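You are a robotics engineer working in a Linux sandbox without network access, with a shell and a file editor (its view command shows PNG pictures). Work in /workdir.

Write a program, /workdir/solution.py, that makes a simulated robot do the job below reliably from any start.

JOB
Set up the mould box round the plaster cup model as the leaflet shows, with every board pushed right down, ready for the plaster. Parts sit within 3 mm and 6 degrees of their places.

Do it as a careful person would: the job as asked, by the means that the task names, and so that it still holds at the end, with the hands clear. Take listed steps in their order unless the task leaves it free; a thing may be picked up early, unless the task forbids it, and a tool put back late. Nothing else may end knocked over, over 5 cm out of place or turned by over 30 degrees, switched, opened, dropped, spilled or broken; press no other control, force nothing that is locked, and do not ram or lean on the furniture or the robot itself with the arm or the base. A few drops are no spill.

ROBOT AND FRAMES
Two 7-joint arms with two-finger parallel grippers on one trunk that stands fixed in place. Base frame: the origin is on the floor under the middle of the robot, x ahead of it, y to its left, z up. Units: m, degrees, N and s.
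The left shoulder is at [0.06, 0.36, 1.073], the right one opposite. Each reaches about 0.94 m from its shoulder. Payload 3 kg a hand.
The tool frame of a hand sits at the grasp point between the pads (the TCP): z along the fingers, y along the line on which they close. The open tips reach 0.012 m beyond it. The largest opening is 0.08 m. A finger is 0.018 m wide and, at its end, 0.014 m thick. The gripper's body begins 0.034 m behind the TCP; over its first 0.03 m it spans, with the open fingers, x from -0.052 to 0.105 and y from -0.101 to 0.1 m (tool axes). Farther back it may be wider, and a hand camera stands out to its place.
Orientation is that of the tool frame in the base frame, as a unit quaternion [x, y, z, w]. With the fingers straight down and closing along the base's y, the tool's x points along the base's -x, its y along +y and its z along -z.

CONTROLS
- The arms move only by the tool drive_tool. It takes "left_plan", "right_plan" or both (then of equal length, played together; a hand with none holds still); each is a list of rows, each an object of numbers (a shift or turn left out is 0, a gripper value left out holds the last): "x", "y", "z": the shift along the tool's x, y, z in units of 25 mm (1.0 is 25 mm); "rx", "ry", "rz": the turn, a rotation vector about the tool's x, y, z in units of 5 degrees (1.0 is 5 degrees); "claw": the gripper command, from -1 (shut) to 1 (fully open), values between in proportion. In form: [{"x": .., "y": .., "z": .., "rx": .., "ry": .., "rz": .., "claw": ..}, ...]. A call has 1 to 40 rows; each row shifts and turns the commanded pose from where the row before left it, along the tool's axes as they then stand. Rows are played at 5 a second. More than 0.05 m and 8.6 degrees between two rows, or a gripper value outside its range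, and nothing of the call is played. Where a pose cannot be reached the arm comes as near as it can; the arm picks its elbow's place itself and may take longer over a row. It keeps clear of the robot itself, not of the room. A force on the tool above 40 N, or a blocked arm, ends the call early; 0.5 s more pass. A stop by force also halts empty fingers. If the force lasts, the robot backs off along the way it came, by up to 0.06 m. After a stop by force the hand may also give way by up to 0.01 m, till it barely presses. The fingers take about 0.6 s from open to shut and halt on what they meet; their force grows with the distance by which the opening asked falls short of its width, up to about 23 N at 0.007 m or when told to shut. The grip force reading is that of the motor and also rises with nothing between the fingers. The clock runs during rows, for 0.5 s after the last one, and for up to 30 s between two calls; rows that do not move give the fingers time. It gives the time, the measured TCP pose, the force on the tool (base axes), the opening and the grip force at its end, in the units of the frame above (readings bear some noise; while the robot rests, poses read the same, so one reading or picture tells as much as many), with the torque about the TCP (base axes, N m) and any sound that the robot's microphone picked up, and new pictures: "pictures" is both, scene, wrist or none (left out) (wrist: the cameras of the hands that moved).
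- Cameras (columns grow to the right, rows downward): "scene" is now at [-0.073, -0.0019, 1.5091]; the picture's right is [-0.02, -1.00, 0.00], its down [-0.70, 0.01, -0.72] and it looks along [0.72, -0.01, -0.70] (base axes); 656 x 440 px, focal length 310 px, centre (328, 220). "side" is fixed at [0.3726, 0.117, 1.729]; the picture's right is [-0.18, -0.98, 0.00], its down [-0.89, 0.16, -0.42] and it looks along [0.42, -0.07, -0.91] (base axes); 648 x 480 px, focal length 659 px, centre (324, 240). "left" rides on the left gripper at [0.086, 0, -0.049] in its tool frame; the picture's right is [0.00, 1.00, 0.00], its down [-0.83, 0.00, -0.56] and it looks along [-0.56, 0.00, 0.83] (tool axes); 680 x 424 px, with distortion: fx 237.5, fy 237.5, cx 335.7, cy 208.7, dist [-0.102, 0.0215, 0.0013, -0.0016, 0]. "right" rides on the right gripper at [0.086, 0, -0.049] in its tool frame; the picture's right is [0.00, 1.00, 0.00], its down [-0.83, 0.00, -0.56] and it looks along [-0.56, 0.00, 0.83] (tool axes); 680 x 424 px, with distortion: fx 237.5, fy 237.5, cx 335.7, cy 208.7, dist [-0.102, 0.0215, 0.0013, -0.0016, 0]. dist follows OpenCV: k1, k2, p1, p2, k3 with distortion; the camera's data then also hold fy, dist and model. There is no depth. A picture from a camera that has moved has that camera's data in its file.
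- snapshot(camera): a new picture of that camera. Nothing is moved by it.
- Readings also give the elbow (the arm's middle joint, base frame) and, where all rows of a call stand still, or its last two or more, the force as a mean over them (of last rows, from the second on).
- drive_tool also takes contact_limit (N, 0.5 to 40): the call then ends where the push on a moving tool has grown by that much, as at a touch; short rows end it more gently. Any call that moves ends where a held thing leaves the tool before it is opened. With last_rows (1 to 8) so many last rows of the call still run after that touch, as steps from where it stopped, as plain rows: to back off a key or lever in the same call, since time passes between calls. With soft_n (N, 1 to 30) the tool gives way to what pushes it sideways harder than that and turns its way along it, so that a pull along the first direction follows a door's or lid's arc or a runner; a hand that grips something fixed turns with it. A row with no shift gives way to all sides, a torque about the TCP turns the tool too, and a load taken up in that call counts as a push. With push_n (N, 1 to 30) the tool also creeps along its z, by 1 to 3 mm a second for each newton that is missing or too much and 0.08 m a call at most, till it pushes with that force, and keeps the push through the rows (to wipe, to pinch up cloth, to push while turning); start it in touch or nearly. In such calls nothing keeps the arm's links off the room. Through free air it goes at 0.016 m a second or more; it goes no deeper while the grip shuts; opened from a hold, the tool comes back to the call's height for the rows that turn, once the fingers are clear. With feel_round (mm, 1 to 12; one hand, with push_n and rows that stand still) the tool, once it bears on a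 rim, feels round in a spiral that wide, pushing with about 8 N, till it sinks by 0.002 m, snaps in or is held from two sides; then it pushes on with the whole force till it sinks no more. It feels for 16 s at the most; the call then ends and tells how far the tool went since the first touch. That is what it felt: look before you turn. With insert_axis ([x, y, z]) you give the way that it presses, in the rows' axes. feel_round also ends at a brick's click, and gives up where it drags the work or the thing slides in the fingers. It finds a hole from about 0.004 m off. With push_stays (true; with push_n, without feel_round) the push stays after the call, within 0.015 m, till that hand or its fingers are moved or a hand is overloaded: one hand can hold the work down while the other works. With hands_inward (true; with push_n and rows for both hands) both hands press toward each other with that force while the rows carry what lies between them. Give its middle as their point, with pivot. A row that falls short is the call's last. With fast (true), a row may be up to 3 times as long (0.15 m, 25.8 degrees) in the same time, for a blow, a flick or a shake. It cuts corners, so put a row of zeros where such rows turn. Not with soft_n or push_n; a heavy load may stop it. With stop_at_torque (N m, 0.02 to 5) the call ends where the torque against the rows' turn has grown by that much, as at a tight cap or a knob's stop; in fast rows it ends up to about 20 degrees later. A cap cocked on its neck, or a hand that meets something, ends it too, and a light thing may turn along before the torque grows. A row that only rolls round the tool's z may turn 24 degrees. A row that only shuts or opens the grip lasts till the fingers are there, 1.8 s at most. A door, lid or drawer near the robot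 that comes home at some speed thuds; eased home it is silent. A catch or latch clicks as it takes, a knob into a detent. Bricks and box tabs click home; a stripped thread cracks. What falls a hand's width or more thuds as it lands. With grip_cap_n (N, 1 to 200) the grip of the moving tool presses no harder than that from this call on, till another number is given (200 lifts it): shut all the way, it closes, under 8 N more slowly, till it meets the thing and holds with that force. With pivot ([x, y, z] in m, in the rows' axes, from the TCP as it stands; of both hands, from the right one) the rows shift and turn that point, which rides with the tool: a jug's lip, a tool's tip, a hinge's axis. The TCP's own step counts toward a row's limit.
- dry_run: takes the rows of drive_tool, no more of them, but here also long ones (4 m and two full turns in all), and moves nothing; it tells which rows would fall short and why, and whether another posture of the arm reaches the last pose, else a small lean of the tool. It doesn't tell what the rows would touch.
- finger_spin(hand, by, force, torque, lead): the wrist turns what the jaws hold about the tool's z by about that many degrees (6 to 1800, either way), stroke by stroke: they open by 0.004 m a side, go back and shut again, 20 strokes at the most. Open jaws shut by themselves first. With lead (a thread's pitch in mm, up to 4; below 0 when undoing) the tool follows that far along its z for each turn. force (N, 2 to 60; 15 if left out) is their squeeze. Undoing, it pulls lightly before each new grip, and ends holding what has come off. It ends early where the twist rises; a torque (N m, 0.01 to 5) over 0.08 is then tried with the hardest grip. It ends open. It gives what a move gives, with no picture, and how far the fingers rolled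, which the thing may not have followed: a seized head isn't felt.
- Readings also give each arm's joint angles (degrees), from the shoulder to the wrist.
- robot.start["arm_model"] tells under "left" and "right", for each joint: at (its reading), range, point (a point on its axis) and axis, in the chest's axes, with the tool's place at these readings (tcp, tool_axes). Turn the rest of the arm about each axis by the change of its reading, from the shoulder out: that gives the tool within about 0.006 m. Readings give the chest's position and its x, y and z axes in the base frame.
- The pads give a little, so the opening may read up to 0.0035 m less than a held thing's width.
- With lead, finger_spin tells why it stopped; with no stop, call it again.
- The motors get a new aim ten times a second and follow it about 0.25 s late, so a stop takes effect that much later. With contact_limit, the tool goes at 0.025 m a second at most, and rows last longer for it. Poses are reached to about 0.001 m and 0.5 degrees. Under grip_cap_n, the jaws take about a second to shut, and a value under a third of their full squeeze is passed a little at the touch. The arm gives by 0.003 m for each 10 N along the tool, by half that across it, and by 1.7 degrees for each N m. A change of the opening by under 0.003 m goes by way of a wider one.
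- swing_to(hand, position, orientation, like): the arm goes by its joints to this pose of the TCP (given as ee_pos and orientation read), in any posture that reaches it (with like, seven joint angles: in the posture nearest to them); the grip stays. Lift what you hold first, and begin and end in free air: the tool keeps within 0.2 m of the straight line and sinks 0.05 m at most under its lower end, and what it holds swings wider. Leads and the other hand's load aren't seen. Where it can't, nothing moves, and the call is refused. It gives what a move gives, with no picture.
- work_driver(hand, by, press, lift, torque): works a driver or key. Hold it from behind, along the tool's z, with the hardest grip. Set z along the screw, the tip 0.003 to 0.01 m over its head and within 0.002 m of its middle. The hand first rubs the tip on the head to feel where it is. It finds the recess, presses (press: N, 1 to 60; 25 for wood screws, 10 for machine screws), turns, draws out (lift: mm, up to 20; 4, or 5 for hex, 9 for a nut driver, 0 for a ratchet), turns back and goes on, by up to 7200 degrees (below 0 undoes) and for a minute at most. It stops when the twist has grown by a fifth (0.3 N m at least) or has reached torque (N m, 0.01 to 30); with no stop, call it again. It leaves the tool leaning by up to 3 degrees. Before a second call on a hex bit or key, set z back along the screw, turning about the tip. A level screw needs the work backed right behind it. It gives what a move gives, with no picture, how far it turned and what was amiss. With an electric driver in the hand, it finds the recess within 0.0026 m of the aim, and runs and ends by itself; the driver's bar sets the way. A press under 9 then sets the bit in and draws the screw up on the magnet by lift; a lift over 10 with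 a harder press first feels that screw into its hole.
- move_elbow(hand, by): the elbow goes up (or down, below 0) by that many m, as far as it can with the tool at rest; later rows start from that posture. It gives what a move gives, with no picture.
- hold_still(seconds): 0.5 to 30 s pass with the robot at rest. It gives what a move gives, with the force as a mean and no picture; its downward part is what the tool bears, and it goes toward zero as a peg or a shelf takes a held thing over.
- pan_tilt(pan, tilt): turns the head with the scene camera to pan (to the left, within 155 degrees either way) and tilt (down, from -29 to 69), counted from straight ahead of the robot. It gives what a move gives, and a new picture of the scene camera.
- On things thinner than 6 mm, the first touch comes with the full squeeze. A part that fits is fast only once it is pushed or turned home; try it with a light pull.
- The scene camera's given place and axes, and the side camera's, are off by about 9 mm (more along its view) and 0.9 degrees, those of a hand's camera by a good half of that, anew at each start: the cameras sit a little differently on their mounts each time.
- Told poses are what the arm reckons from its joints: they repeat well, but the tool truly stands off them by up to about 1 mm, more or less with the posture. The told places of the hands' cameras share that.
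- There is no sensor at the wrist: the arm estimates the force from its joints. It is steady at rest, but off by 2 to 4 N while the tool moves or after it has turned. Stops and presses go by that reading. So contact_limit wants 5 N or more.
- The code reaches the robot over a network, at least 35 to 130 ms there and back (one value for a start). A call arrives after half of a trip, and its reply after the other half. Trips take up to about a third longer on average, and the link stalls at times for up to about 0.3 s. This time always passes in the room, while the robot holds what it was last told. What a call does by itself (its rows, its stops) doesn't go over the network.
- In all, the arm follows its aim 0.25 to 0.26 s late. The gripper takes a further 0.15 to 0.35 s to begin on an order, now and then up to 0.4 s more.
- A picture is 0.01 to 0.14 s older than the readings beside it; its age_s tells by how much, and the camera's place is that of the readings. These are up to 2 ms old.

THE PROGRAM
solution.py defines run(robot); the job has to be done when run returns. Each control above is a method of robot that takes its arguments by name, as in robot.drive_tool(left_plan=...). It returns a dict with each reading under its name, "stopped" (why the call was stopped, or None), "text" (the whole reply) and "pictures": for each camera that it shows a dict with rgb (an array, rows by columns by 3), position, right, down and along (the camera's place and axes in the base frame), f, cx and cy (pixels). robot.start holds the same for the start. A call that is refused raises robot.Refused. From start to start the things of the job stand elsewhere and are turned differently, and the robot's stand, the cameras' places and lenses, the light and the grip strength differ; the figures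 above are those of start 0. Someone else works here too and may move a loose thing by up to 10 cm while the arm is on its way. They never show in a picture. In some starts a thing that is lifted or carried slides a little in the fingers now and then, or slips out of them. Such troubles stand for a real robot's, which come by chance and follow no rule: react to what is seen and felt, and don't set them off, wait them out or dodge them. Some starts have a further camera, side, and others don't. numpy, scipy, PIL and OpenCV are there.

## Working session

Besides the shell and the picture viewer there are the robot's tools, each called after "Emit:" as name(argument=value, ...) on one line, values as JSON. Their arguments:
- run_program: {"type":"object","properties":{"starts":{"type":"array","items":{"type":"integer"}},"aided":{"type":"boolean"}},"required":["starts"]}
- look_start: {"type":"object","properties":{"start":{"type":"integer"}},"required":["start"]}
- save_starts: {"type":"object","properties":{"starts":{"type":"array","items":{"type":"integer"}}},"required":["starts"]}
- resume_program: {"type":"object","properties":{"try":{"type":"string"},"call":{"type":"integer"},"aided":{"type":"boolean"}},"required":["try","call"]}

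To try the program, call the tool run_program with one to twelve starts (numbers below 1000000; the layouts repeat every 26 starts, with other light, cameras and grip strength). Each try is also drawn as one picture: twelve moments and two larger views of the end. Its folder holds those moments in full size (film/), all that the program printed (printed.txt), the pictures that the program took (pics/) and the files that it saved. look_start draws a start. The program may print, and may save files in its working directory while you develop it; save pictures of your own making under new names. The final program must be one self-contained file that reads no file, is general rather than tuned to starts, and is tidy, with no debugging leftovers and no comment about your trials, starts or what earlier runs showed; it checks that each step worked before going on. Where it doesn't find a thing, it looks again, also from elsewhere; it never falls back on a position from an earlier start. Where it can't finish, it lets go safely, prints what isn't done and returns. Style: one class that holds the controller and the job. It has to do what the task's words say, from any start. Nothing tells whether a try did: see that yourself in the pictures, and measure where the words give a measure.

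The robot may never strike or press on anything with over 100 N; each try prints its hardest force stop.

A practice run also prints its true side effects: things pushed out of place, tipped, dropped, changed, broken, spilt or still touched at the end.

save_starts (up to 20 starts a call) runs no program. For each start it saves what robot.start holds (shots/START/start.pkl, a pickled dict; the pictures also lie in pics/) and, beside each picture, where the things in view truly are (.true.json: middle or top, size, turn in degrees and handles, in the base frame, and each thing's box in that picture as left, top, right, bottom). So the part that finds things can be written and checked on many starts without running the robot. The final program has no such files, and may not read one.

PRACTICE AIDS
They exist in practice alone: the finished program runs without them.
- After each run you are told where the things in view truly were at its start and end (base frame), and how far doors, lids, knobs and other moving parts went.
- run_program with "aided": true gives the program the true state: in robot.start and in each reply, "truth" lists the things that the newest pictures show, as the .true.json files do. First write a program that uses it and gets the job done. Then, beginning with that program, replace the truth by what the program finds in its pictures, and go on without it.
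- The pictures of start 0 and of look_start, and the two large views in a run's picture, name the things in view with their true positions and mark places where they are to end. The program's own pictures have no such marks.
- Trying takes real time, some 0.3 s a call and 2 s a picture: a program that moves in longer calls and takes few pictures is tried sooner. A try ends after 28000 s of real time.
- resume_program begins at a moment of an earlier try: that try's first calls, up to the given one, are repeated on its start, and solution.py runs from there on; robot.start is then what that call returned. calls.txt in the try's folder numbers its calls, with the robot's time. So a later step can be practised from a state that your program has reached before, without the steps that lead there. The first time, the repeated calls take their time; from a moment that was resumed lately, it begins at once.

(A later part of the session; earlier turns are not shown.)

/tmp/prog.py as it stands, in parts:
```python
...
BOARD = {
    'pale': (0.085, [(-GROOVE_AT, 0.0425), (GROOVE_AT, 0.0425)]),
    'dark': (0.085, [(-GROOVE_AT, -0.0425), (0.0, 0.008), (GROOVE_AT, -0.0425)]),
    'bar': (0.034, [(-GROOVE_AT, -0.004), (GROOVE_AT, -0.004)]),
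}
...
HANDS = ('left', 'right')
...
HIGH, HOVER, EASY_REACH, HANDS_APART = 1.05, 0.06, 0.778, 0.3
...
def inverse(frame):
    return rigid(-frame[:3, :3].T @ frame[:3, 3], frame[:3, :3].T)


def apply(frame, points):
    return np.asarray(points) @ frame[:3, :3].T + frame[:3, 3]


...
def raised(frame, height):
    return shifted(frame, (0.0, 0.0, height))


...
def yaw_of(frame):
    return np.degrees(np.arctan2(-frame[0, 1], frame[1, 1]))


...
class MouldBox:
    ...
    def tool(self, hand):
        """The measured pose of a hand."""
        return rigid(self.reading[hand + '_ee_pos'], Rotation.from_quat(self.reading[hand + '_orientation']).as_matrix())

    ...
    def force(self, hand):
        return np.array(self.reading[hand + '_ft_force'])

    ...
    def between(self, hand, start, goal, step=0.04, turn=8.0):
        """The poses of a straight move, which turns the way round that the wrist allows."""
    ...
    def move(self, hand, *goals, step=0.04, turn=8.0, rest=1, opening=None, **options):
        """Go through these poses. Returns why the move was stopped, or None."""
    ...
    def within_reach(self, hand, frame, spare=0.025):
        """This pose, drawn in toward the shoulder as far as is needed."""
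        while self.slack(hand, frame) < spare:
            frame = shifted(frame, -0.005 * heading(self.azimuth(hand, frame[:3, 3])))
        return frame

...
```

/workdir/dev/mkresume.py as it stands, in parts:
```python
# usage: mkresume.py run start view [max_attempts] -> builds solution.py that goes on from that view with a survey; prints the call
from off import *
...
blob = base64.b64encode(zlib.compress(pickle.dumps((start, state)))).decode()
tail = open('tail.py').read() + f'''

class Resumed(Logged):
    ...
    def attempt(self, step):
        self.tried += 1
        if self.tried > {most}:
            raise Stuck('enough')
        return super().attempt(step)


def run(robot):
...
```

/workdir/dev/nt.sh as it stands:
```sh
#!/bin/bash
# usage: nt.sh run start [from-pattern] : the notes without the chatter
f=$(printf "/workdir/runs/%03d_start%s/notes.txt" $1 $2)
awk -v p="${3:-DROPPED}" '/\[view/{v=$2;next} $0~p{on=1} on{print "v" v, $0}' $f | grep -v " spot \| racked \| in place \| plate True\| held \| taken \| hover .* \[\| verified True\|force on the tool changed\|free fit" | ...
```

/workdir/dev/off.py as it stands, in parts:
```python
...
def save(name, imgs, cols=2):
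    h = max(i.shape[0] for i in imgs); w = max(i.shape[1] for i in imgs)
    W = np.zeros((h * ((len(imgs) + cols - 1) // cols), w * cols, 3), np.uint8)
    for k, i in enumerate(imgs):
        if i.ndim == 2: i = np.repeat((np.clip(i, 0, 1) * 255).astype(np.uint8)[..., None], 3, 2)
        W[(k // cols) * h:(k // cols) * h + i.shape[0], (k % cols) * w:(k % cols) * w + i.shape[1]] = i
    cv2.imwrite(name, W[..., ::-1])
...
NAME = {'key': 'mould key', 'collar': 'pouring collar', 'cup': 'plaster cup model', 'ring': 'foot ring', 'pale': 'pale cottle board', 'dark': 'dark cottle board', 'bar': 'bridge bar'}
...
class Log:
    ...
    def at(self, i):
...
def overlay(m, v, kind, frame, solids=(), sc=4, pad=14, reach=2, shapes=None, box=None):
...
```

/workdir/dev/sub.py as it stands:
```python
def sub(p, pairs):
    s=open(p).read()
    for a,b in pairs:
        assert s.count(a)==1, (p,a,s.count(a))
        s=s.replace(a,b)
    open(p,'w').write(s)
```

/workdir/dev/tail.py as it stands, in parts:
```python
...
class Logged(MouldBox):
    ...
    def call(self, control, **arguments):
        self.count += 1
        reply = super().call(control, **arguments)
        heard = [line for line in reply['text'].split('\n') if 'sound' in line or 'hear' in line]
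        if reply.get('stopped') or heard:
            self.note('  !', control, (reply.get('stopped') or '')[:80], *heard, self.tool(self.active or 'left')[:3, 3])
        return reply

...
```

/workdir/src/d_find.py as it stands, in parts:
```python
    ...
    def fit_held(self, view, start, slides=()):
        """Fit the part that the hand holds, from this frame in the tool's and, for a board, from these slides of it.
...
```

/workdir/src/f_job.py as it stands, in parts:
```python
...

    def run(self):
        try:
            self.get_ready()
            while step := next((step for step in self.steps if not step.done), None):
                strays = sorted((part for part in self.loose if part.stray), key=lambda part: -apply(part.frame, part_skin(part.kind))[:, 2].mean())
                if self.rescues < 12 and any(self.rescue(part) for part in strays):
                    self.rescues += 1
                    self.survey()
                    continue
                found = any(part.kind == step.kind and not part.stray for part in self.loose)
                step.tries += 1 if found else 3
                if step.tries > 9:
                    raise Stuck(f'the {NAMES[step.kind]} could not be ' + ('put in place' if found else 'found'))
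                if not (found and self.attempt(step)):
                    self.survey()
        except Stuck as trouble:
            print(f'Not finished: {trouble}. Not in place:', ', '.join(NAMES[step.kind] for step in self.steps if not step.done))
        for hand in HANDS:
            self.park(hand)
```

```bash
cd /workdir && for s in 143 144 145; do echo "== $s"; dev/nt.sh 13 $s DROPPED 230 | grep -v "stray fits\|approached" | head -42; done
```

```text
== 143
v59 192 291.2 DROPPED ring 4 12 [0.674 0.065 0.861]
v64 206 308.2 survey {} [0.746 0.117] [('dark', ([ 0.739, -0.213 , 0.744]), ([ 0.017, -0.071, 0.997]))]
v64 206 308.2 RESCUE dark ('right', 1.879, (0.022), ([-0.076, 0. , 0.039 ]), ([ 0.686, 0.221, -0.692]), ([0.722, 0.260, 0.74 ]), ([-0., 0., 1.]))
v64 211 341.3 shut 0.008 [1.6 0.8 1.1]
v64 212 345.8 lifted 0.008 [-2.6 3.1 -0.6]
v65 219 355.3 stood [-0.003 0.155 -0.074] [ 0.868 0.371 -6.590]
v65 221 358.9 ! drive_tool heard: thud [0.628 0.104 0.934]
v70 243 378.0 survey {'dark': 1} [0.747 0.117] []
v75 256 405.5 survey {'dark': 1} [0.747 0.117] []
v80 268 444.7 survey {'dark': 1} [0.747 0.117] []
v80 268 444.7 STEP ring ('left', 0.011, ([-0. , 0. , 0.014]), 7.016e-15)
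v82 275 480.4 grasp ring False [-0. 0.000 -0.000] 0.028
v85 284 490.8 PUSH 0 False 0.000 -0.004 before [ 0.000 -0.000 -0.000] [ 0.174 -0.064 0.027] after [-0.000 -0. ] [-0.1 1.3 3.8]
v86 288 495.6 slide cup top [-0.096 -0.06 0. ] ('left', 0.000)
v87 293 504.6 grasp cup top False [ 0.000 -0.000 -0.001] 0.047
v87 294 507.6 slid [8.8 6.8 9.9]
v88 298 512.6 STEP pale ('right', 1.945, ([-0. , 0. , 0.074]), 7.016e-15)
v90 308 531.6 grasp pale False [ 0.000 0.000 -0.000] 0.008
v91 318 547.4 set down [-0.001 -0.000 -0.016 ]
v91 320 550.7 set down [ 0.000 0.000 -0.016]
v91 322 554.2 set down [-0.000 -0.000 -0.016]
v91 324 557.6 set down [ 0.000 0.000 -0.016]
v91 326 561.1 set down [-0.000 -0.000 -0.016]
v96 346 580.2 survey {'dark': 1} [0.656 0.061] [('pale', ([ 0.699, -0.113, 0.755]), ([-0.007, -0.480, 0.877 ]))]
v101 365 631.5 survey {'dark': 1} [0.657 0.062 ] [('pale', ([ 0.698, -0.113, 0.755]), ([-0.003, 0.476, 0.879]))]
v106 378 677.2 survey {'dark': 1} [0.657 0.061] [('pale', ([ 0.699 , -0.113, 0.756 ]), ([ 0.005, -0.477, 0.878]))]
== 144
v69 247 394.2 DROPPED pale 2 16 [ 0.765 -0.088 0.893]
v74 261 409.8 survey {} [0.669 0.043] [('pale', ([ 0.775, -0.116, 0.745]), ([-0.000, 0.142, 0.989]))]
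v74 261 409.8 RESCUE pale ('left', 4.095, (0.040), ([0.005, 0. , 0.072]), ([ 0.260, -0.778, -0.571]), ([0.836, 0.148, 0.74 ]), ([-0., 0., 1.]))
v74 266 437.1 shut 0.016 [0.3 1.3 7.1]
v74 267 441.6 lifted 0.011 [ 0.3 0. -4.5]
v75 272 450.0 stood [-0.000 0.000 -0.02 ] [ 0.075 0.172 -0.010]
v80 286 468.4 survey {} [0.67 0.045] [('dark', ([ 0.737, -0.094, 0.774]), ([-0.443, -0.3 , 0.844])), ('dark', ([ 0.771, -0.022, 0.766]), ([-0.218, -0.267, 0.938])), ('pale', ([ 0.751, -0.056, 0.770]), ([0.218, 0.290, 0.931]))]
v80 286 468.4 RESCUE dark ('right', 1.250, (0.028), ([ 0.003, -0. , 0.077]), ([-0.002, 0.062, -0.998 ]), ([ 0.696, -0.171, 0.74 ]), ([-0., 0., 1.]))
v80 290 513.2 shut 0.008 [ 1.8 -0.2 0.9]
v80 291 517.8 lifted 0.008 [ 0.3 -1.4 -2.2]
v81 295 524.1 stood [ 0.000 0.000 -0.006] [-0.565 -0.390 0.171]
v86 309 542.7 survey {'pale': 1} [0.670 0.043] [('dark', ([ 0.810, -0.045, 0.758]), ([0.244, 0.024, 0.969])), ('bar', ([0.849, 0.017, 0.758]), ([-0.246, -0.001, 0.969]))]
v91 321 587.4 survey {} [0.670 0.045] [('dark', ([ 0.811, -0.044, 0.757]), ([-0.242, -0.023, 0.969])), ('bar', ([0.850, 0.017, 0.757]), ([-0.245, -0.031, 0.968]))]
v91 321 587.4 RESCUE dark ('left', 1.126, (0.022), ([-0.065, 0. , 0.080]), ([ 0.136, -0.134, -0.981]), ([0.676, 0.248, 0.74 ]), ([-0., 0., 1.]))
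v91 324 625.4 shut 0.008 [-0.1 0.6 0.5]
v91 325 630.0 lifted 0.008 [-0.7 -1.4 -1.7]
v92 330 638.5 stood [0.000 0.000 0.001 ] [ 0.049 -0.041 -0.223]
v97 344 655.8 survey {} [0.670 0.044] [('bar', ([0.850, 0.018 , 0.757]), ([ 0.250, -0.000, 0.968]))]
v97 344 655.8 RESCUE bar ('left', 1.116, (0.022), ([0.065, 0. , 0.029]), ([ 0.144 , -0.112 , -0.983]), ([0.896, 0.228, 0.74 ]), ([-0., 0., 1.]))
v97 347 687.6 shut 0.008 [-0.7 0.3 -0.1]
v97 348 692.2 lifted 0.008 [ 1.3 0.1 -1. ]
v98 353 700.3 stood [-0.000 0.000 -0.001] [-0.099 0.143 0.077]
v103 367 719.0 survey {'pale': 1} [0.670 0.044] []
v108 379 764.3 survey {'pale': 1} [0.670 0.043] []
v113 390 806.9 survey {'pale': 1} [0.67 0.043] []
v113 390 806.9 STEP pale ('left', 0.877, ([-0.018, 0. , 0.075]), 9.999)
v115 399 856.4 grasp pale False [ 0.000 0.000 -0.000] 0.008
v118 407 868.9 PUSH 0 False 0.000 -0.003 before [ 0.000 -0. -0.000] [ 0.039 -0.031 0.041] after [0.000 0.000] [-4.2 1.5 6.6]
v119 414 879.7 pressed pale 0.000 0.001 [-0.9 2.9 22.5]
v125 433 902.0 survey {'pale': 1} [0.670 0.044] []
v130 446 943.2 survey {'pale': 1} [0.670 0.043] []
v135 457 985.9 survey {'pale': 1} [0.670 0.043] []
== 145
v83 298 435.6 DROPPED dark 7 24 [ 0.706 -0.054 0.939]
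v88 312 452.0 survey {} [0.658 0.065] [('dark', ([ 0.693, -0.199, 0.746]), ([ 0.004, -0.125, 0.992])), ('dark', ([ 0.715, -0.077, 0.767]), ([-0.012, 0.999, -0.001]))]
v88 312 452.0 RESCUE dark ('left', 0.711, (0.022), ([-0.002, 0. , 0.080]), ([ 0.413, -0.129, -0.901]), ([0.816, 0.208, 0.74 ]), ([-0., 0., 1.]))
v88 317 484.4 shut 0.008 [0.5 2.1 0.8]
v88 318 488.9 lifted 0.008 [-1.9 -1.3 -1.2]
v89 324 499.0 stood [ 0.000 -0.000 0.001] [ 0.038 -0.065 0.132]
v94 338 516.8 survey {} [0.658 0.066] [('dark', ([ 0.715, -0.077 , 0.767]), ([ 0.011, -0.999, -0.002]))]
v94 338 516.8 RESCUE dark ('left', 2.982, (0.040), ([-0.017, 0. , 0.071]), ([ 0.430, 0.257, -0.864]), ([0.676, 0.208, 0.74 ]), ([-0., 0., 1.]))
v94 341 548.6 shut 0.023 [-0.2 0.8 5.8]
v94 342 553.1 lifted 0.000 [ 1.3 -1.8 1.1]
v99 356 570.2 survey {} [0.657 0.066] [('bar', ([ 0.771, -0.077, 0.746]), ([0.003, 0.121 , 0.992])), ('dark', ([ 0.725, -0.069, 0.766]), ([-0.010, 0.999, 0.001]))]
v99 356 570.2 RESCUE dark ('left', 2.978, (0.040), ([-0.017, 0. , 0.071]), ([ 0.412, 0.280, -0.866]), ([0.676, 0.228, 0.74 ]), ([-0., 0., 1.]))
v99 359 604.6 shut 0.023 [ 0. -0.1 3.1]
v99 360 609.1 lifted 0.000 [-1.4 -0.8 -0.2]
v104 374 626.2 survey {} [0.658 0.066] [('dark', ([ 0.733, -0.064, 0.766]), ([ 0.013, -0.999, 0.003]))]
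v104 374 626.2 RESCUE dark ('left', 3.145, (0.040), ([0.034, 0. , 0.071]), ([ 0.402 , 0.291, -0.867]), ([0.676, 0.228, 0.74 ]), ([-0., 0., 1.]))
v104 377 657.5 shut 0.022 [-0.8 -2. 5.2]
v104 378 662.0 lifted 0.000 [0.9 1.3 0.3]
v109 392 679.0 survey {} [0.658 0.066] [('bar', ([ 0.785, -0.078, 0.746 ]), ([0.001, 0.134, 0.990])), ('dark', ([ 0.741, -0.062, 0.766]), ([ 0.012, -0.999, 0. ]))]
v109 392 679.0 RESCUE dark ('right', 3.182, (0.040), ([-0.005, 0. , 0.072]), ([ 0.487, 0.085, -0.868]), ([0.676, 0.208, 0.74 ]), ([-0., 0., 1.]))
v109 396 712.5 shut 0.024 [-3. -1.2 4.7]
v109 397 717.0 lifted 0.000 [0.2 1. 0.1]
v114 411 734.5 survey {} [0.658 0.065] [('bar', ([ 0.792, -0.078, 0.746]), ([0.003, 0.100, 0.994])), ('dark', ([ 0.749 , -0.059, 0.767]), ([-0.011 , 0.999, -0.005]))]
v114 411 734.5 RESCUE dark ('right', 3.472, (0.040), ([ 0.009, -0. , 0.075]), ([ 0.489, -0.084 , -0.868]), ([0.676, 0.228, 0.74 ]), ([-0., 0., 1.]))
v114 414 762.0 shut 0.000 [-2.3 0.1 7.8]
v114 415 766.5 lifted 0.000 [ 0.6 -0.1 -0.2]
v119 429 783.2 survey {} [0.658 0.065] [('dark', ([ 0.760, -0.053, 0.767]), ([ 0.011, -0.999, 0.006]))]
v119 429 783.2 RESCUE dark ('right', 3.345, (0.040), ([0.011, 0. , 0.072]), ([ 0.480, 0.100, -0.871]), ([0.676, 0.208, 0.74 ]), ([-0., 0., 1.]))
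v119 432 817.4 shut 0.023 [-2.3 -2.7 2.5]
v119 433 821.9 lifted 0.000 [-0.6 0. 0.3]
v124 447 839.2 survey {} [0.658 0.066] [('pale', ([0.715, 0.075, 0.760]), ([-0.004, 0.275 , 0.961])), ('dark', ([ 0.770, -0.041, 0.768]), ([-0.009, 1. , -0.001]))]
v124 447 839.2 RESCUE pale ('left', 0.136, (0.022), ([-0. , 0. , 0.08]), ([-0.270, -0.049, -0.961]), ([0.676, 0.228, 0.74 ]), ([-0., 0., 1.]))
v124 451 878.1 shut 0.008 [ 0.4 -0.4 1.7]
v124 452 882.6 lifted 0.008 [-1.4 -0.2 -1.8]
v125 456 890.6 stood [-0.000 0.000 0.000] [ 0. 0.114 -0.343]
v130 470 906.3 survey {} [0.658 0.066] [('dark', ([ 0.769 , -0.041, 0.767]), ([ 0.010, -0.999, -0.002]))]
v130 470 906.3 RESCUE dark ('left', 3.810, (0.040), ([0.024, 0. , 0.075]), ([ 0.495, -0.006, -0.868]), ([0.836, 0.008, 0.74 ]), ([-0., 0., 1.]))
v130 473 939.4 shut 0.000 [ 0.6 -2.1 3.4]
v130 474 943.8 lifted 0.000 [-0.2 1.2 0. ]
v135 488 962.0 survey {} [0.658 0.066] [('dark', ([ 0.791, -0.048, 0.785]), ([ 0.004, -0.974, -0.226]))]
v135 488 962.0 RESCUE dark ('left', 7.015, (0.040), ([ 0.041, -0. , 0.009]), ([ 0.058, -0.375, -0.925]), ([0.815, 0.085, 0.82 ]), ([1., 0., 0.]))
v135 491 1001.9 shut 0.024 [-1.5 -0.3 2.7]
```

```bash
cd /workdir && for s in 140 141 146 147 148 149 150 151; do echo "== $s"; dev/nt.sh 13 $s calibrated 200 | grep "DROPPED\|survey\|RESCUE\|stood\|shut\|lifted\|  ! \| ! \|LOST\|verified\|set down\|hover" | tail -n +2; done
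```

```text
== 140
v38 128 188.5 hover key None
v43 140 203.3 survey {} [0.782 0.105] []
v70 238 342.9 DROPPED ring 1 12 [0.584 0.065 0.861]
v75 252 359.0 survey {} [0.782 0.104] []
v114 421 616.2 survey {} [0.659 0.059] []
== 141
v24 68 121.2 survey {} [0.807 0.045] []
v85 299 445.9 DROPPED pale 5 19 [ 0.760 -0.130 0.938]
v90 313 460.5 survey {} [0.681 0.014] [('dark', ([ 0.823 , -0.162 , 0.746]), ([ 0.002, -0.135, 0.990])), ('dark', ([ 0.832 , -0.233, 0.745]), ([0.003, 0.135, 0.990]))]
v90 313 460.5 RESCUE dark ('right', 0.721, (0.022), ([0.002, 0. , 0.080]), ([ 0.437, -0.064, -0.896]), ([0.690, 0.183, 0.74 ]), ([-0., 0., 1.]))
v90 316 482.2 shut 0.008 [ 1. 0.7 -1.6]
v90 317 486.7 lifted 0.008 [-1.7 0.5 -1.9]
v91 321 494.4 stood [ 0.000 -0.000 -0.000] [ 0.223 -0.041 0.049]
v96 335 510.3 survey {} [0.682 0.014] []
v104 363 568.0 hover dark None
v105 365 570.7 hover dark None
v110 377 584.5 survey {} [0.682 0.013] [('dark', ([ 0.832, -0.234, 0.745]), ([0.005, 0.132, 0.991]))]
v110 377 584.5 RESCUE dark ('right', 1.952, (0.022), ([-0.030, 0. , 0.081]), ([ 0.691, 0.189, -0.696]), ([0.730, 0.243, 0.74 ]), ([-0., 0., 1.]))
v110 380 603.8 shut 0.008 [0.3 0.5 0.5]
v110 381 608.2 lifted 0.008 [-0.6 0. -2.4]
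v111 385 616.7 stood [-0.000 -0.000 0.001] [0.124 0.028 0.299]
v116 399 632.5 survey {} [0.682 0.014] []
v120 419 678.1 set down [-0.000 0.000 0.003]
v125 433 693.6 survey {} [0.681 0.013] []
v129 447 730.1 set down [-0.000 0.000 0.003]
v134 461 745.3 survey {} [0.682 0.013] []
v138 478 782.3 set down [-0.000 0.000 0.003]
v143 492 797.9 survey {} [0.681 0.013] []
== 146
v64 214 334.1 ! drive_tool heard: thud [0.714 0.075 0.863]
v64 216 337.2 DROPPED ring 4 11 [0.714 0.076 0.862]
v69 230 355.0 survey {} [0.774 0.106] []
== 147
v107 422 616.8 DROPPED bar 7 20 [ 0.754 -0.040 0.895]
v112 436 634.3 survey {} [0.672 0.047] []
v120 462 674.5 survey {} [0.673 0.047] []
== 148
v22 61 112.0 hover key None
v27 73 129.3 survey {} [ 0.687 -0.092] []
v31 87 165.5 set down [-0.000 0. -0.001]
v36 101 183.3 survey {} [ 0.687 -0.092] []
v43 128 231.8 ! drive_tool stopped in row 9 (right hand): the force on the tool passed its limit at 40 N (t [ 0.650 -0.184 1.058]
v106 374 627.5 ! drive_tool heard: thud [ 0.55 -0.000 0.895]
v106 376 630.7 DROPPED bar 3 16 [ 0.549 -0.000 0.895]
v111 390 646.9 survey {} [ 0.686 -0.092] []
== 149
v18 48 92.1 hover key None
v23 60 106.2 survey {} [0.781 0.102] []
v63 201 310.4 DROPPED ring 4 21 [0.688 0.033 0.861]
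v68 215 326.1 survey {} [0.782 0.101] []
v97 337 523.9 set down [-0.000 0. 0.003]
v102 351 539.4 survey {} [0.666 0.046] []
v106 367 576.5 set down [ 0.000 -0.000 0.003]
v111 381 591.6 survey {} [0.665 0.045] []
v115 396 626.6 set down [-0.000 -0.000 0.003]
v120 410 642.0 survey {} [0.665 0.045] []
v126 432 687.1 set down [-0.000 0.000 0.004]
v131 446 703.1 survey {} [0.665 0.045] []
v145 499 795.2 set down [-0. 0.000 0.003]
v150 513 810.1 survey {} [0.666 0.046] []
v162 561 894.3 set down [-0.000 -0.000 0.001]
v167 575 914.0 survey {} [0.666 0.046] []
v171 591 949.2 set down [ 0.000 -0.000 0.002]
v176 605 969.0 survey {} [0.665 0.046] []
v180 620 1003.7 set down [-0. 0.000 0.002]
v185 634 1023.3 survey {} [0.665 0.046 ] []
== 150
v56 179 271.0 ! drive_tool heard: thud [0.665 0.017 0.863]
v56 181 273.9 DROPPED ring 4 21 [0.665 0.017 0.864 ]
v61 195 289.8 survey {} [0.739 0.095] []
== 151
v88 307 442.6 survey {} [0.669 0.050] []
v107 384 577.9 DROPPED bar 2 14 [ 0.790 -0.061 0.896]
v112 398 592.5 survey {} [0.669 0.051 ] []
```

```bash
cd /workdir && sed -n '/ 50[0-9]\.[0-9] /,$p' runs/013_start149/notes.txt | grep -v "spot\|racked\|in place\|\[view\|force on the tool changed\|free fit\|plate True\|survey\|hover\|grasp" | sed 's/np.float64//g; s/  */ /g' | cut -c1-200 | head -90
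```

```text
 329 505.7 taken [ 0.0001 -0.0001 -0.0004] 0.7287
 333 512.5 held 0.0060 0.8413 0.0088
 337 523.9 set down [-0.0005 0. 0.0032]
 351 539.4 STEP dark ('right', 0.300833384072843, ([-0.009, 0. , 0.074]), 7.016709298534876e-15)
 360 559.3 taken [-0.0002 0.0001 -0.0003] 0.7519
 363 565.1 held 0.0060 0.7680 0.0088
 367 576.5 set down [ 0.0007 -0.0008 0.0038]
 381 591.6 STEP dark ('right', 0.300992928332757, ([-0.009, 0. , 0.074]), 7.016709298534876e-15)
 389 609.7 taken [-0.0003 -0. -0.0003] 0.8125
 392 615.5 held 0.0060 0.7360 0.0088
 396 626.6 set down [-0.0004 -0.0002 0.0034]
 410 642.0 STEP dark ('right', 0.3012519220431459, ([-0.009, 0. , 0.074]), 7.016709298534876e-15)
 418 659.8 taken [-0.0004 0.0001 -0.0003] 0.7752
 421 665.6 held 0.0003 0.7442 0.0088
 423 667.8 held 0.0012 0.7328 0.0088
 427 676.0 PUSH 0 False 0.0006 0.0470 before [-0.0004 0.0002 0.0002] [ 0.3447 -0.2112 -0.1051] after [-0.0002 0.001 ] [ 0.4 0.5 -3.3]
 428 676.0 held 0.0061 0.8482 0.0088
 432 687.1 set down [-0.0005 0.0007 0.0043]
 446 703.1 STEP dark ('right', 0.301678043052381, ([-0.009, 0. , 0.074]), 7.016709298534876e-15)
 455 722.5 taken [ 0.0001 0.0002 -0.0004] 0.7634
 458 728.3 held 0.0058 0.8016 0.0088
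 460 730.8 held 0.0058 0.7778 0.0088
 463 738.0 PUSH 0 False 0.0002 0.0470 before [0.0001 0.0003 0.0001] [-0.0014 0.0865 -0.0579] after [-0. -0.0003] [-0.8 0.6 -2.1]
 464 738.0 held 0.0003 0.8160 0.0088
 466 742.1 PUSH 0 False 0.0001 0.0365 before [0.0003 0.0001 0.0001] [-0.0014 0.0865 -0.1336] after [0.0003 0.0002] [0.6 0.2 0. ]
 467 744.8 down False -0.0003 [-0.5 -2.9 2.8]
 474 755.2 pressed dark 0.0000 0.0000 [-5.9 -1.8 20.5]
 478 758.6 verified True
 478 758.6 STEP dark ('right', 0.29587085607389885, ([-0.009, 0. , 0.074]), 7.016709298534876e-15)
 488 772.2 taken [-0.0003 0.0003 -0.0003] 0.7752
 491 777.0 held 0.0012 0.7576 0.0088
 493 779.5 held 0.0011 0.8030 0.0088
 495 786.0 PUSH 0 False 0.0003 0.0470 before [ 0.0002 -0.0001 -0.0002] [-0.1189 -0.1392 0.0022] after [-0.0004 -0. ] [-0.6 -1.2 -2.1]
 496 786.0 held 0.0059 0.8673 0.0088
 499 795.2 set down [-0. 0.0003 0.0035]
 513 810.1 STEP dark ('right', 0.29584958872072015, ([-0.009, 0. , 0.074]), 7.016709298534876e-15)
 522 826.4 taken [-0.0004 0.0002 -0.0004] 0.7786
 525 831.1 held 0.0011 0.7744 0.0088
 527 833.8 held 0.0011 0.7820 0.0088
 531 842.0 PUSH 0 False 0.0011 0.0470 before [-0.0005 -0.0004 0.0001] [-0.2295 -0.2389 0.1724] after [-0.0007 -0.0002] [ 1.4 -0.7 0.9]
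 532 842.0 held 0.0003 0.8205 0.0088
 535 846.8 PUSH 0 False -0.0003 0.0365 before [-0.0001 0.0002 0.0001] [-0.2295 -0.2389 0.1971] after [-0. -0.0003] [-1. 0.9 -1.4]
 536 849.7 down True 0.0034 [ 0.2 -1.3 1.5]
 542 859.0 pressed dark 0.0000 0.0000 [-8.2 -3.5 24.2]
 546 862.4 verified True
 546 862.4 STEP bar ('right', 1.189939804963951, ([-0.07 , 0. , 0.0315]), 7.016709298534876e-15)
 554 877.3 taken [-0.0028 0.002 0.0072] 0.8378
 557 883.1 held 0.0051 0.9863 0.0085
 561 894.3 set down [-0.0004 -0.0003 0.0017]
 575 914.0 STEP bar ('right', 1.191786196455573, ([-0.07 , 0. , 0.0315]), 7.016709298534876e-15)
 584 932.2 taken [-0.0009 0.0003 0.0014] 0.8592
 587 938.0 held 0.0045 0.8356 0.0085
 591 949.2 set down [ 0.0002 -0.0004 0.0021]
 605 969.0 STEP bar ('right', 1.073650821111331, ([-0.054 , 0. , 0.0315]), 7.016709298534876e-15)
 614 987.9 taken [-0.0008 0.0003 0.0009] 0.9125
 617 993.7 held 0.0049 0.8846 0.0085
 620 1003.7 set down [-0. 0.0003 0.0026]
 634 1023.3 STEP bar ('right', 0.9500017100711161, ([-0.054 , 0. , 0.0315]), 7.016709298534876e-15)
 644 1043.3 taken [-0.0003 0.0003 0.0007] 0.8974
 647 1049.1 held 0.0041 0.8228 0.0085
 649 1052.1 held 0.0025 0.8861 0.0085
 651 1057.3 PUSH 0 False -0.0005 -0.0030 before [-0.0004 -0. -0.0001] [0.0523 0.2385 0.0051] after [-0.0004 -0.0002] [-0.7 1.3 4. ]
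 658 1067.8 pressed bar 0.0000 0.0000 [-6.3 -3.5 22.6]
 662 1071.3 verified True
```

```bash
cd /workdir && grep -n "passed its limit" -B14 -A8 runs/013_start148/notes.txt | sed 's/np.float64//g; s/  */ /g' | cut -c1-220; sed -n 126,130p runs/013_start148/calls.txt
```

```text
96- 112 211.3 plate True [ 0.0001 -0.0003 -0.0007] -0.0508
97- [view 41 call 114]
98- 114 213.1 held 0.0001 0.8462 0.0179
99- 114 213.1 plate True [-0.0001 -0.0001 0.0001] 0.0131
100- 117 217.2 ! drive_tool stopped in row 7 (right hand): the force on the tool changed by as much as was a [ 0.7244 -0.1304 0.7838]
101- 117 217.2 PUSH 0 True 0.0049 -0.0040 before [ 0.0005 0.0002 -0.0002] [-0.0317 0.2488 -0.1352] after [ 0.0002 -0.0005] [ 1.2 -0.8 1.1]
102- [view 42 call 119]
103- 119 218.8 held 0.0000 0.9231 0.0179
104- 119 218.8 plate True [-0. -0.0001 0.0001] 0.0953
105- 123 224.4 PUSH 1 False -0.0001 -0.0040 before [ 0.0006 -0.0005 0.0003] [-0.1833 -0.3015 -0.0915] after [ 0.0002 -0.0009] [-3.2 0. 8.6]
106- [view 43 call 127]
107- 127 229.1 in place key [-0. 0.0008] 1.0000 30 0.9655912
108- 127 229.1 verified True
109- 127 229.1 STEP key ('left', 1.6415016689045996, ([-0.0009, 0. , 0.0162]), 18.000000000000007)
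110: 128 231.8 ! drive_tool stopped in row 9 (right hand): the force on the tool passed its limit at 40 N (t [ 0.6502 -0.184 1.0584]
111- [view 44 call 130]
112- 130 238.2 hover key [-0.0011 0.0004 0. ]
113- [view 45 call 132]
114- 132 240.6 hover key [0.0003 0. 0. ]
115- 135 245.9 grasp key False [-0.0002 -0.0003 -0.0006] 0.0179
116- [view 46 call 136]
117- 136 245.9 taken [-0.0019 -0.0001 0.0006] 0.7308
118- [view 47 call 139]
126 229.1 s drive_tool
127 229.2 s snapshot
128 231.8 s drive_tool
129 238.2 s drive_tool
130 238.3 s snapshot
```

```bash
cd /workdir/dev && cat > /tmp/a.py <<'E'
from off import *
L=Log(13,148)
for i in (43,44):
    m,v=L.at(i); print(i,{h:(m.aim[h][:3,3],yaw_of(m.aim[h]),m.aim[h][:3,2]) for h in HANDS}, m.active)
print(m.home,m.leaflet, m.shoulder)
E
cp /tmp/a.py t50.py; python t50.py; ls ../runs/013_start148/film; python - <<'E'
import cv2,glob
fs=sorted(glob.glob('/workdir/runs/013_start148/film/*'))
print(fs)
E
```

```text
43 {'left': (array([0.4201, 0.3816, 1.07  ]), np.float64(0.0), array([ 0.,  0., -1.])), 'right': (array([ 0.7245, -0.13  ,  0.8389]), np.float64(75.58900391810984), array([ 0.0394,  0.1767, -0.9835]))} right
44 {'left': (array([0.8015, 0.03  , 0.8752]), np.float64(-59.99999999999999), array([ 0.1545, -0.2676, -0.9511])), 'right': (array([ 0.6502, -0.184 ,  1.0584]), np.float64(58.287236542220654), array([ 0.0781,  0.1099, -0.9909]))} left
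{'left': array([[-1.    , -0.    ,  0.    ,  0.4201],
       [-0.    ,  1.    ,  0.    ,  0.3816],
       [-0.    ,  0.    , -1.    ,  1.07  ],
       [ 0.    ,  0.    ,  0.    ,  1.    ]]), 'right': array([[-1.    , -0.    ,  0.    ,  0.4201],
       [-0.    ,  1.    ,  0.    , -0.3816],
       [-0.    ,  0.    , -1.    ,  1.07  ],
       [ 0.    ,  0.    ,  0.    ,  1.    ]])} [[-0.      1.     -0.      0.6862]
 [-0.8829 -0.     -0.4695 -0.3164]
 [-0.4695  0.      0.8829  0.74  ]
 [ 0.      0.      0.      1.    ]] {'left': array([0.0601, 0.36  , 1.0731]), 'right': array([ 0.0601, -0.36  ,  1.0731])}
00_0s.png
01_28s.png
02_57s.png
03_101s.png
04_129s.png
05_171s.png
06_224s.png
07_283s.png
08_353s.png
09_461s.png
10_573s.png
11_694s.png
['/workdir/runs/013_start148/film/00_0s.png', '/workdir/runs/013_start148/film/01_28s.png', '/workdir/runs/013_start148/film/02_57s.png', '/workdir/runs/013_start148/film/03_101s.png', '/workdir/runs/013_start148/film/04_129s.png', '/workdir/runs/013_start148/film/05_171s.png', '/workdir/runs/013_start148/film/06_224s.png', '/workdir/runs/013_start148/film/07_283s.png', '/workdir/runs/013_start148/film/08_353s.png', '/workdir/runs/013_start148/film/09_461s.png', '/workdir/runs/013_start148/film/10_573s.png', '/workdir/runs/013_start148/film/11_694s.png']
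```

View /workdir/runs/013_start148/film.png

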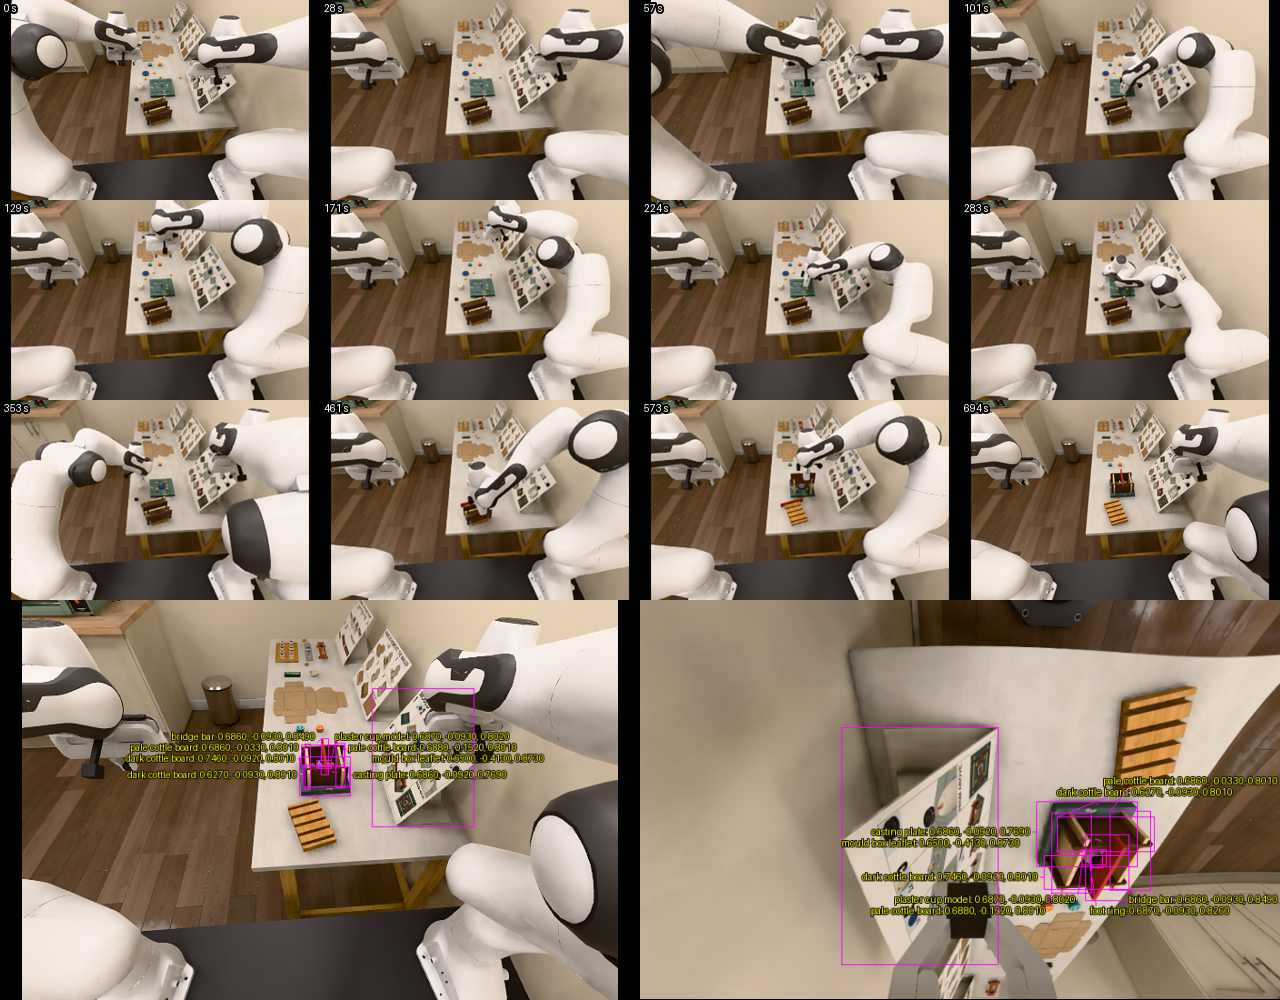

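```bash
cd /workdir/dev && python - <<'E'
from sub import sub
sub('mkresume.py',[("tail = open('tail.py').read() + f'''","extra = open(os.environ['EXTRA']).read() if os.environ.get('EXTRA') else ''\ntail = open('tail.py').read() + f'''"),
("        return super().attempt(step)\n","        return super().attempt(step)\n{extra}\n")])
open('/tmp/extra.py','w').write('''
    def run(self):
        hand = 'right'
        def show(tag):
            print(tag, self.tool(hand)[:3, 3], 'elbow', np.array(self.reading['right_elbow']), np.array(self.reading['right_joint angles']), self.force(hand))
        show('start')
        here = self.aim[hand]
        up = self.within_reach(hand, raised(here, HIGH - here[2, 3]), 0.005)
        for goal in self.between(hand, here, up, 0.1) + self.between(hand, up, self.home[hand], 0.048):
            stopped = self.move(hand, goal, step=0.048)
            show(stopped or '')
            if stopped:
                break
        for by in (0.05, 0.1, 0.3):
            reply = self.call('move_elbow', hand=hand, by=by)
            show('elbow %s %s' % (by, reply['stopped']))
        print(reply['text'][:300])
        self.call('pan_tilt', pan=-60, tilt=30)
''')
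E
EXTRA=/tmp/extra.py python mkresume.py 13 148 43
```

```text
1890 solution.py
call 127
```

Emit:
resume_program(try="013_start148", call=127)

```text
start 148: the program ran to its end; ended at 240 s after 9 calls; force stops 0; side effects: none; picture: runs/014_start148/film.png
truly, at the start (base frame, m): casting plate middle [0.686, -0.092, 0.769], turned -179.0 degrees; mould key middle [0.877, -0.044, 0.748], turned -160.0 degrees; mould key middle [0.801, 0.03, 0.748], turned 168.0 degrees; mould key middle [0.803, -0.26, 0.748], turned -174.0 degrees; mould key middle [0.814, -0.094, 0.748], turned 154.0 degrees; pouring collar middle [0.874, 0.028, 0.746], turned 172.0 degrees; plaster cup model middle [0.699, 0.066, 0.766], turned -157.0 degrees; foot ring middle [0.585, 0.098, 0.745], turned -175.0 degrees; pale cottle board middle [0.498, -0.022, 0.788], turned -75.0 degrees; dark cottle board middle [0.463, -0.032, 0.788], turned -75.0 degrees; pale cottle board middle [0.427, -0.042, 0.788], turned -75.0 degrees; dark cottle board middle [0.391, -0.052, 0.788], turned -75.0 degrees; bridge bar middle [0.534, -0.012, 0.763], turned -75.0 degrees; mould box leaflet middle [0.65, -0.413, 0.873], turned 180.0 degrees; board rack middle [0.463, -0.032, 0.751], turned -165.0 degrees; colour pot middle [0.992, -0.015, 0.75], turned -174.0 degrees
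truly, at the end (base frame, m): casting plate middle [0.686, -0.092, 0.769], turned -179.0 degrees; mould key middle [0.877, -0.044, 0.748], turned -160.0 degrees; mould key middle [0.801, 0.03, 0.748], turned 168.0 degrees; mould key middle [0.65, -0.13, 0.772], turned -39.0 degrees; mould key middle [0.724, -0.129, 0.772], turned -150.0 degrees; pouring collar middle [0.874, 0.028, 0.746], turned 172.0 degrees; plaster cup model middle [0.699, 0.066, 0.766], turned -157.0 degrees; foot ring middle [0.585, 0.098, 0.745], turned -175.0 degrees; pale cottle board middle [0.498, -0.022, 0.788], turned -75.0 degrees; dark cottle board middle [0.463, -0.032, 0.788], turned -75.0 degrees; pale cottle board middle [0.427, -0.042, 0.788], turned -75.0 degrees; dark cottle board middle [0.391, -0.052, 0.788], turned -75.0 degrees; bridge bar middle [0.534, -0.012, 0.763], turned -75.0 degrees; mould box leaflet middle [0.65, -0.413, 0.873], turned 180.0 degrees; board rack middle [0.463, -0.032, 0.751], turned -165.0 degrees; colour pot middle [0.99, -0.105, 0.75], turned -174.0 degrees
truly, parts that move: brown mailer right inner wall turns from 90 (shut) to 0 (open) degrees: 0 at the start, 0 to 0 on the way, 0 at the end
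start [ 0.7237 -0.1302  0.839 ] elbow [ 0.356  -0.4241  1.197 ] [-24.6  58.2  52.   92.2 -45.5  48.6 -34.9] [-0.6  0.9  0. ]
 [ 0.7235 -0.1308  0.9096] elbow [ 0.339 -0.429  1.228] [-27.8  52.9  57.5  92.7 -42.1  54.4 -35.8] [-1.6 -0.8 -1.2]
 [ 0.7236 -0.1302  0.9798] elbow [ 0.3219 -0.4249  1.2561] [-29.4  47.7  61.3  90.8 -37.2  60.4 -37.6] [-1.  -0.3 -0.8]
 [ 0.7233 -0.13    1.0506] elbow [ 0.3101 -0.4201  1.2738] [-30.6  44.5  65.8  86.3 -34.3  67.9 -38.6] [-0.1  0.   0.2]
 [ 0.6955 -0.1526  1.0514] elbow [ 0.28   -0.435   1.3022] [-38.2  38.2  68.2  96.4 -31.7  63.6 -32.1] [-1.7  0.3 -0.3]
stopped in row 2 (right hand): the arm was blocked; the commanded pose is now the measured one [ 0.6737 -0.1723  1.0539] elbow [ 0.2518 -0.4411  1.324 ] [-44.8  32.8  71.  103.5 -29.1  60.4 -28.2] [-2.5  0.9 -0.9]
elbow 0.05 None [ 0.6734 -0.172   1.0541] elbow [ 0.2169 -0.3441  1.3589] [ -6.5  14.8  24.  104.9   0.4  55.2 -46.7] [-0.9 -0.7  0.2]
elbow 0.1 None [ 0.6734 -0.172   1.0542] elbow [ 0.2169 -0.3441  1.3589] [ -6.5  14.9  24.  104.9   0.3  55.2 -46.6] [ 1.  -1.5  1.3]
elbow 0.3 None [ 0.6734 -0.172   1.0541] elbow [ 0.2169 -0.3441  1.3589] [ -6.5  14.9  24.  104.9   0.3  55.2 -46.6] [ 0.9 -1.5  1.2]
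time: 238.5
left_ee_pos: [0.4201, 0.3809, 1.0693]
left_orientation: [0.0, 1.0, -0.001, 0.001]
left_ft_force: [2.3, 2.2, 0.5]
left_moment: [0.09, 0.11, -0.01]
left_opening: 0.08
left_grip_force: 0.0
left_joint angles: [1.2, -33.7, -4.2, 151.3, -2.5, 62.2, -1.1]
left_elbow: [-0.0472, 0.3678, 1.3819]
r
```

```bash
cd /workdir && ls runs/014_start148/pics runs/014_start148/film; cat runs/014_start148/pics/*scene.json | tail -1 | cut -c1-600; python - <<'E'
import cv2,glob,numpy as np
a=[cv2.imread(f) for f in sorted(glob.glob('/workdir/runs/014_start148/pics/*scene.png'))[-1:]]+[cv2.imread('/workdir/runs/013_start148/film/07_283s.png')]
a=[cv2.resize(i,(656,440)) for i in a]
cv2.imwrite('/tmp/m.png',np.hstack(a))
E
```

```text
runs/014_start148/film:
00_0s.png
01_20s.png
02_36s.png
03_57s.png
04_78s.png
05_101s.png
06_115s.png
07_145s.png
08_162s.png
09_199s.png
10_224s.png
11_240s.png

runs/014_start148/pics:
153_right.json
153_right.png
163_scene.json
163_scene.png
{"position": [-0.1131, -0.0879, 1.5334], "right": [-0.8654, -0.501, 0.0], "down": [-0.2498, 0.4315, -0.8668], "along": [0.4343, -0.7502, -0.4986], "f": 309.5, "cx": 328.0, "cy": 220.0, "age_s": 0.02}
```

View /tmp/m.png

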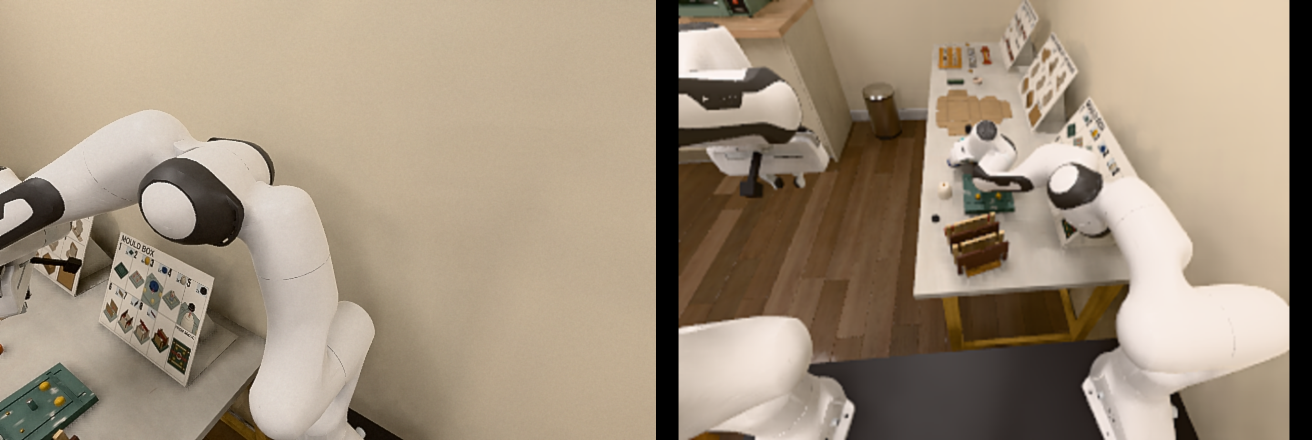

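```bash
cd /workdir/dev && grep -n "held\|taken" -B1 ../runs/013_start149/notes.txt | grep -A1 "view" | grep -v "^--" | paste - - | awk '{$1="";print}' | sed 's/[0-9]*: //' | tail -34 | cut -c1-110; grep -c . t14.py; cat t14.py | head -30
```

```text
 [view 89 call 294] 294 456.4 held 0.0003 0.8613 0.0085
 [view 90 call 301] 301 465.6 held 0.0014 0.8966 0.0085
 [view 91 call 305] 305 471.7 held 0.0016 0.8623 0.0085
 [view 96 call 329] 329 505.7 taken [ 0.0001 -0.0001 -0.0004] 0.7287
 [view 97 call 333] 333 512.5 held 0.0060 0.8413 0.0088
 [view 105 call 360] 360 559.3 taken [-0.0002 0.0001 -0.0003] 0.7519
 [view 106 call 363] 363 565.1 held 0.0060 0.7680 0.0088
 [view 114 call 389] 389 609.7 taken [-0.0003 -0. -0.0003] 0.8125
 [view 115 call 392] 392 615.5 held 0.0060 0.7360 0.0088
 [view 123 call 418] 418 659.8 taken [-0.0004 0.0001 -0.0003] 0.7752
 [view 124 call 421] 421 665.6 held 0.0003 0.7442 0.0088
 [view 125 call 423] 423 667.8 held 0.0012 0.7328 0.0088
 [view 126 call 428] 428 676.0 held 0.0061 0.8482 0.0088
 [view 134 call 455] 455 722.5 taken [ 0.0001 0.0002 -0.0004] 0.7634
 [view 135 call 458] 458 728.3 held 0.0058 0.8016 0.0088
 [view 136 call 460] 460 730.8 held 0.0058 0.7778 0.0088
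 [view 137 call 464] 464 738.0 held 0.0003 0.8160 0.0088
 [view 142 call 488] 488 772.2 taken [-0.0003 0.0003 -0.0003] 0.7752
 [view 143 call 491] 491 777.0 held 0.0012 0.7576 0.0088
 [view 144 call 493] 493 779.5 held 0.0011 0.8030 0.0088
 [view 145 call 496] 496 786.0 held 0.0059 0.8673 0.0088
 [view 153 call 522] 522 826.4 taken [-0.0004 0.0002 -0.0004] 0.7786
 [view 154 call 525] 525 831.1 held 0.0011 0.7744 0.0088
 [view 155 call 527] 527 833.8 held 0.0011 0.7820 0.0088
 [view 156 call 532] 532 842.0 held 0.0003 0.8205 0.0088
 [view 161 call 554] 554 877.3 taken [-0.0028 0.002 0.0072] 0.8378
 [view 162 call 557] 557 883.1 held 0.0051 0.9863 0.0085
 [view 170 call 584] 584 932.2 taken [-0.0009 0.0003 0.0014] 0.8592
 [view 171 call 587] 587 938.0 held 0.0045 0.8356 0.0085
 [view 179 call 614] 614 987.9 taken [-0.0008 0.0003 0.0009] 0.9125
 [view 180 call 617] 617 993.7 held 0.0049 0.8846 0.0085
 [view 188 call 644] 644 1043.3 taken [-0.0003 0.0003 0.0007] 0.8974
 [view 189 call 647] 647 1049.1 held 0.0041 0.8228 0.0085
 [view 190 call 649] 649 1052.1 held 0.0025 0.8861 0.0085
7
from off import *
# truth of a named thing along a log
run,s,name,a,b=sys.argv[1],sys.argv[2],NAME.get(sys.argv[3],sys.argv[3]),int(sys.argv[4]),int(sys.argv[5])
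L=Log(run,s)
for i in range(a,min(b+1,len(L.log))):
    e=L.log[i]; v=e['view']
    print(i,e['call'],v.camera[0],v.tool[:3,3].round(3),[(t['centre'],t['yaw'],t['tilt'],t.get('foot_top_z')) for t in e['truth'] if t['name']==name])
```

```bash
cd /workdir/dev && cat > t51.py <<'E'
from off import *
L=Log(13,149); ims=[]
for i in (96,97,170,171):
    m,v=L.at(i); ld=m.load
    start=ld.mark if hasattr(ld,'mark') else inverse(ld.grip)
    f0,s0=m.fit_held(v,start); f1,s1=m.fit_held(v,start,product((0.004, 0.008, 0.013, 0.018), (0.0, -4.0, 4.0)))
    for f,s in ((f0,s0),(f1,s1)):
        d=ld.grip@f; print(i,d[:3,3],Rotation.from_matrix(d[:3,:3]).as_rotvec(degrees=True),s)
    W=v.tool@inverse(ld.grip); c=apply(W,(0,0,BOARD[ld.kind][0]/2))
    T=min([t for t in L.log[i]['truth'] if t['name']==NAME[ld.kind]],key=lambda t:np.linalg.norm(t['centre']-c)); print('   truth-nominal',T['centre']-c,T['tilt'],T.get('foot_top_z'))
    if i in (97,171):
      for f in (f0,f1):
        ims.append(overlay(m,v,ld.kind,v.tool@f,sc=3,box=(260,0,420,424)))
save('/tmp/m.png',ims,4)
E
python t51.py
```

```text
96 [-0.0001 -0.0001  0.0004] [-0.0435 -0.0081  0.0054] 0.7286821705426356
96 [-0.0001 -0.0001  0.0004] [-0.0435 -0.0081  0.0054] 0.7286821705426356
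   truth-nominal [0.0005 0.0006 0.0005] 0 [0.746, 0.831]
97 [-0.0002 -0.0002  0.0002] [-0.2056  0.3181 -0.0027] 0.7076923076923077
97 [-0.      0.0001 -0.0048] [-0.9975  0.8559  0.1365] 0.8412698412698413
   truth-nominal [-0.0005  0.0001  0.0003] 1 [0.864, 0.949]
170 [ 0.0009  0.0003 -0.0014] [ 0.1971  0.5518 -0.2623] 0.8591549295774648
170 [ 0.0009  0.0003 -0.0014] [ 0.1971  0.5518 -0.2623] 0.8591549295774648
   truth-nominal [ 0.0011  0.0012 -0.    ] 0 [0.746, 0.78]
171 [ 0.001   0.0006 -0.003 ] [ 0.321  1.436 -0.013] 0.7916666666666666
171 [ 0.0014  0.0008 -0.004 ] [0.2095 1.8951 0.1176] 0.8356164383561644
   truth-nominal [ 0.0003 -0.0003 -0.0004] 1 [0.863, 0.897]
```

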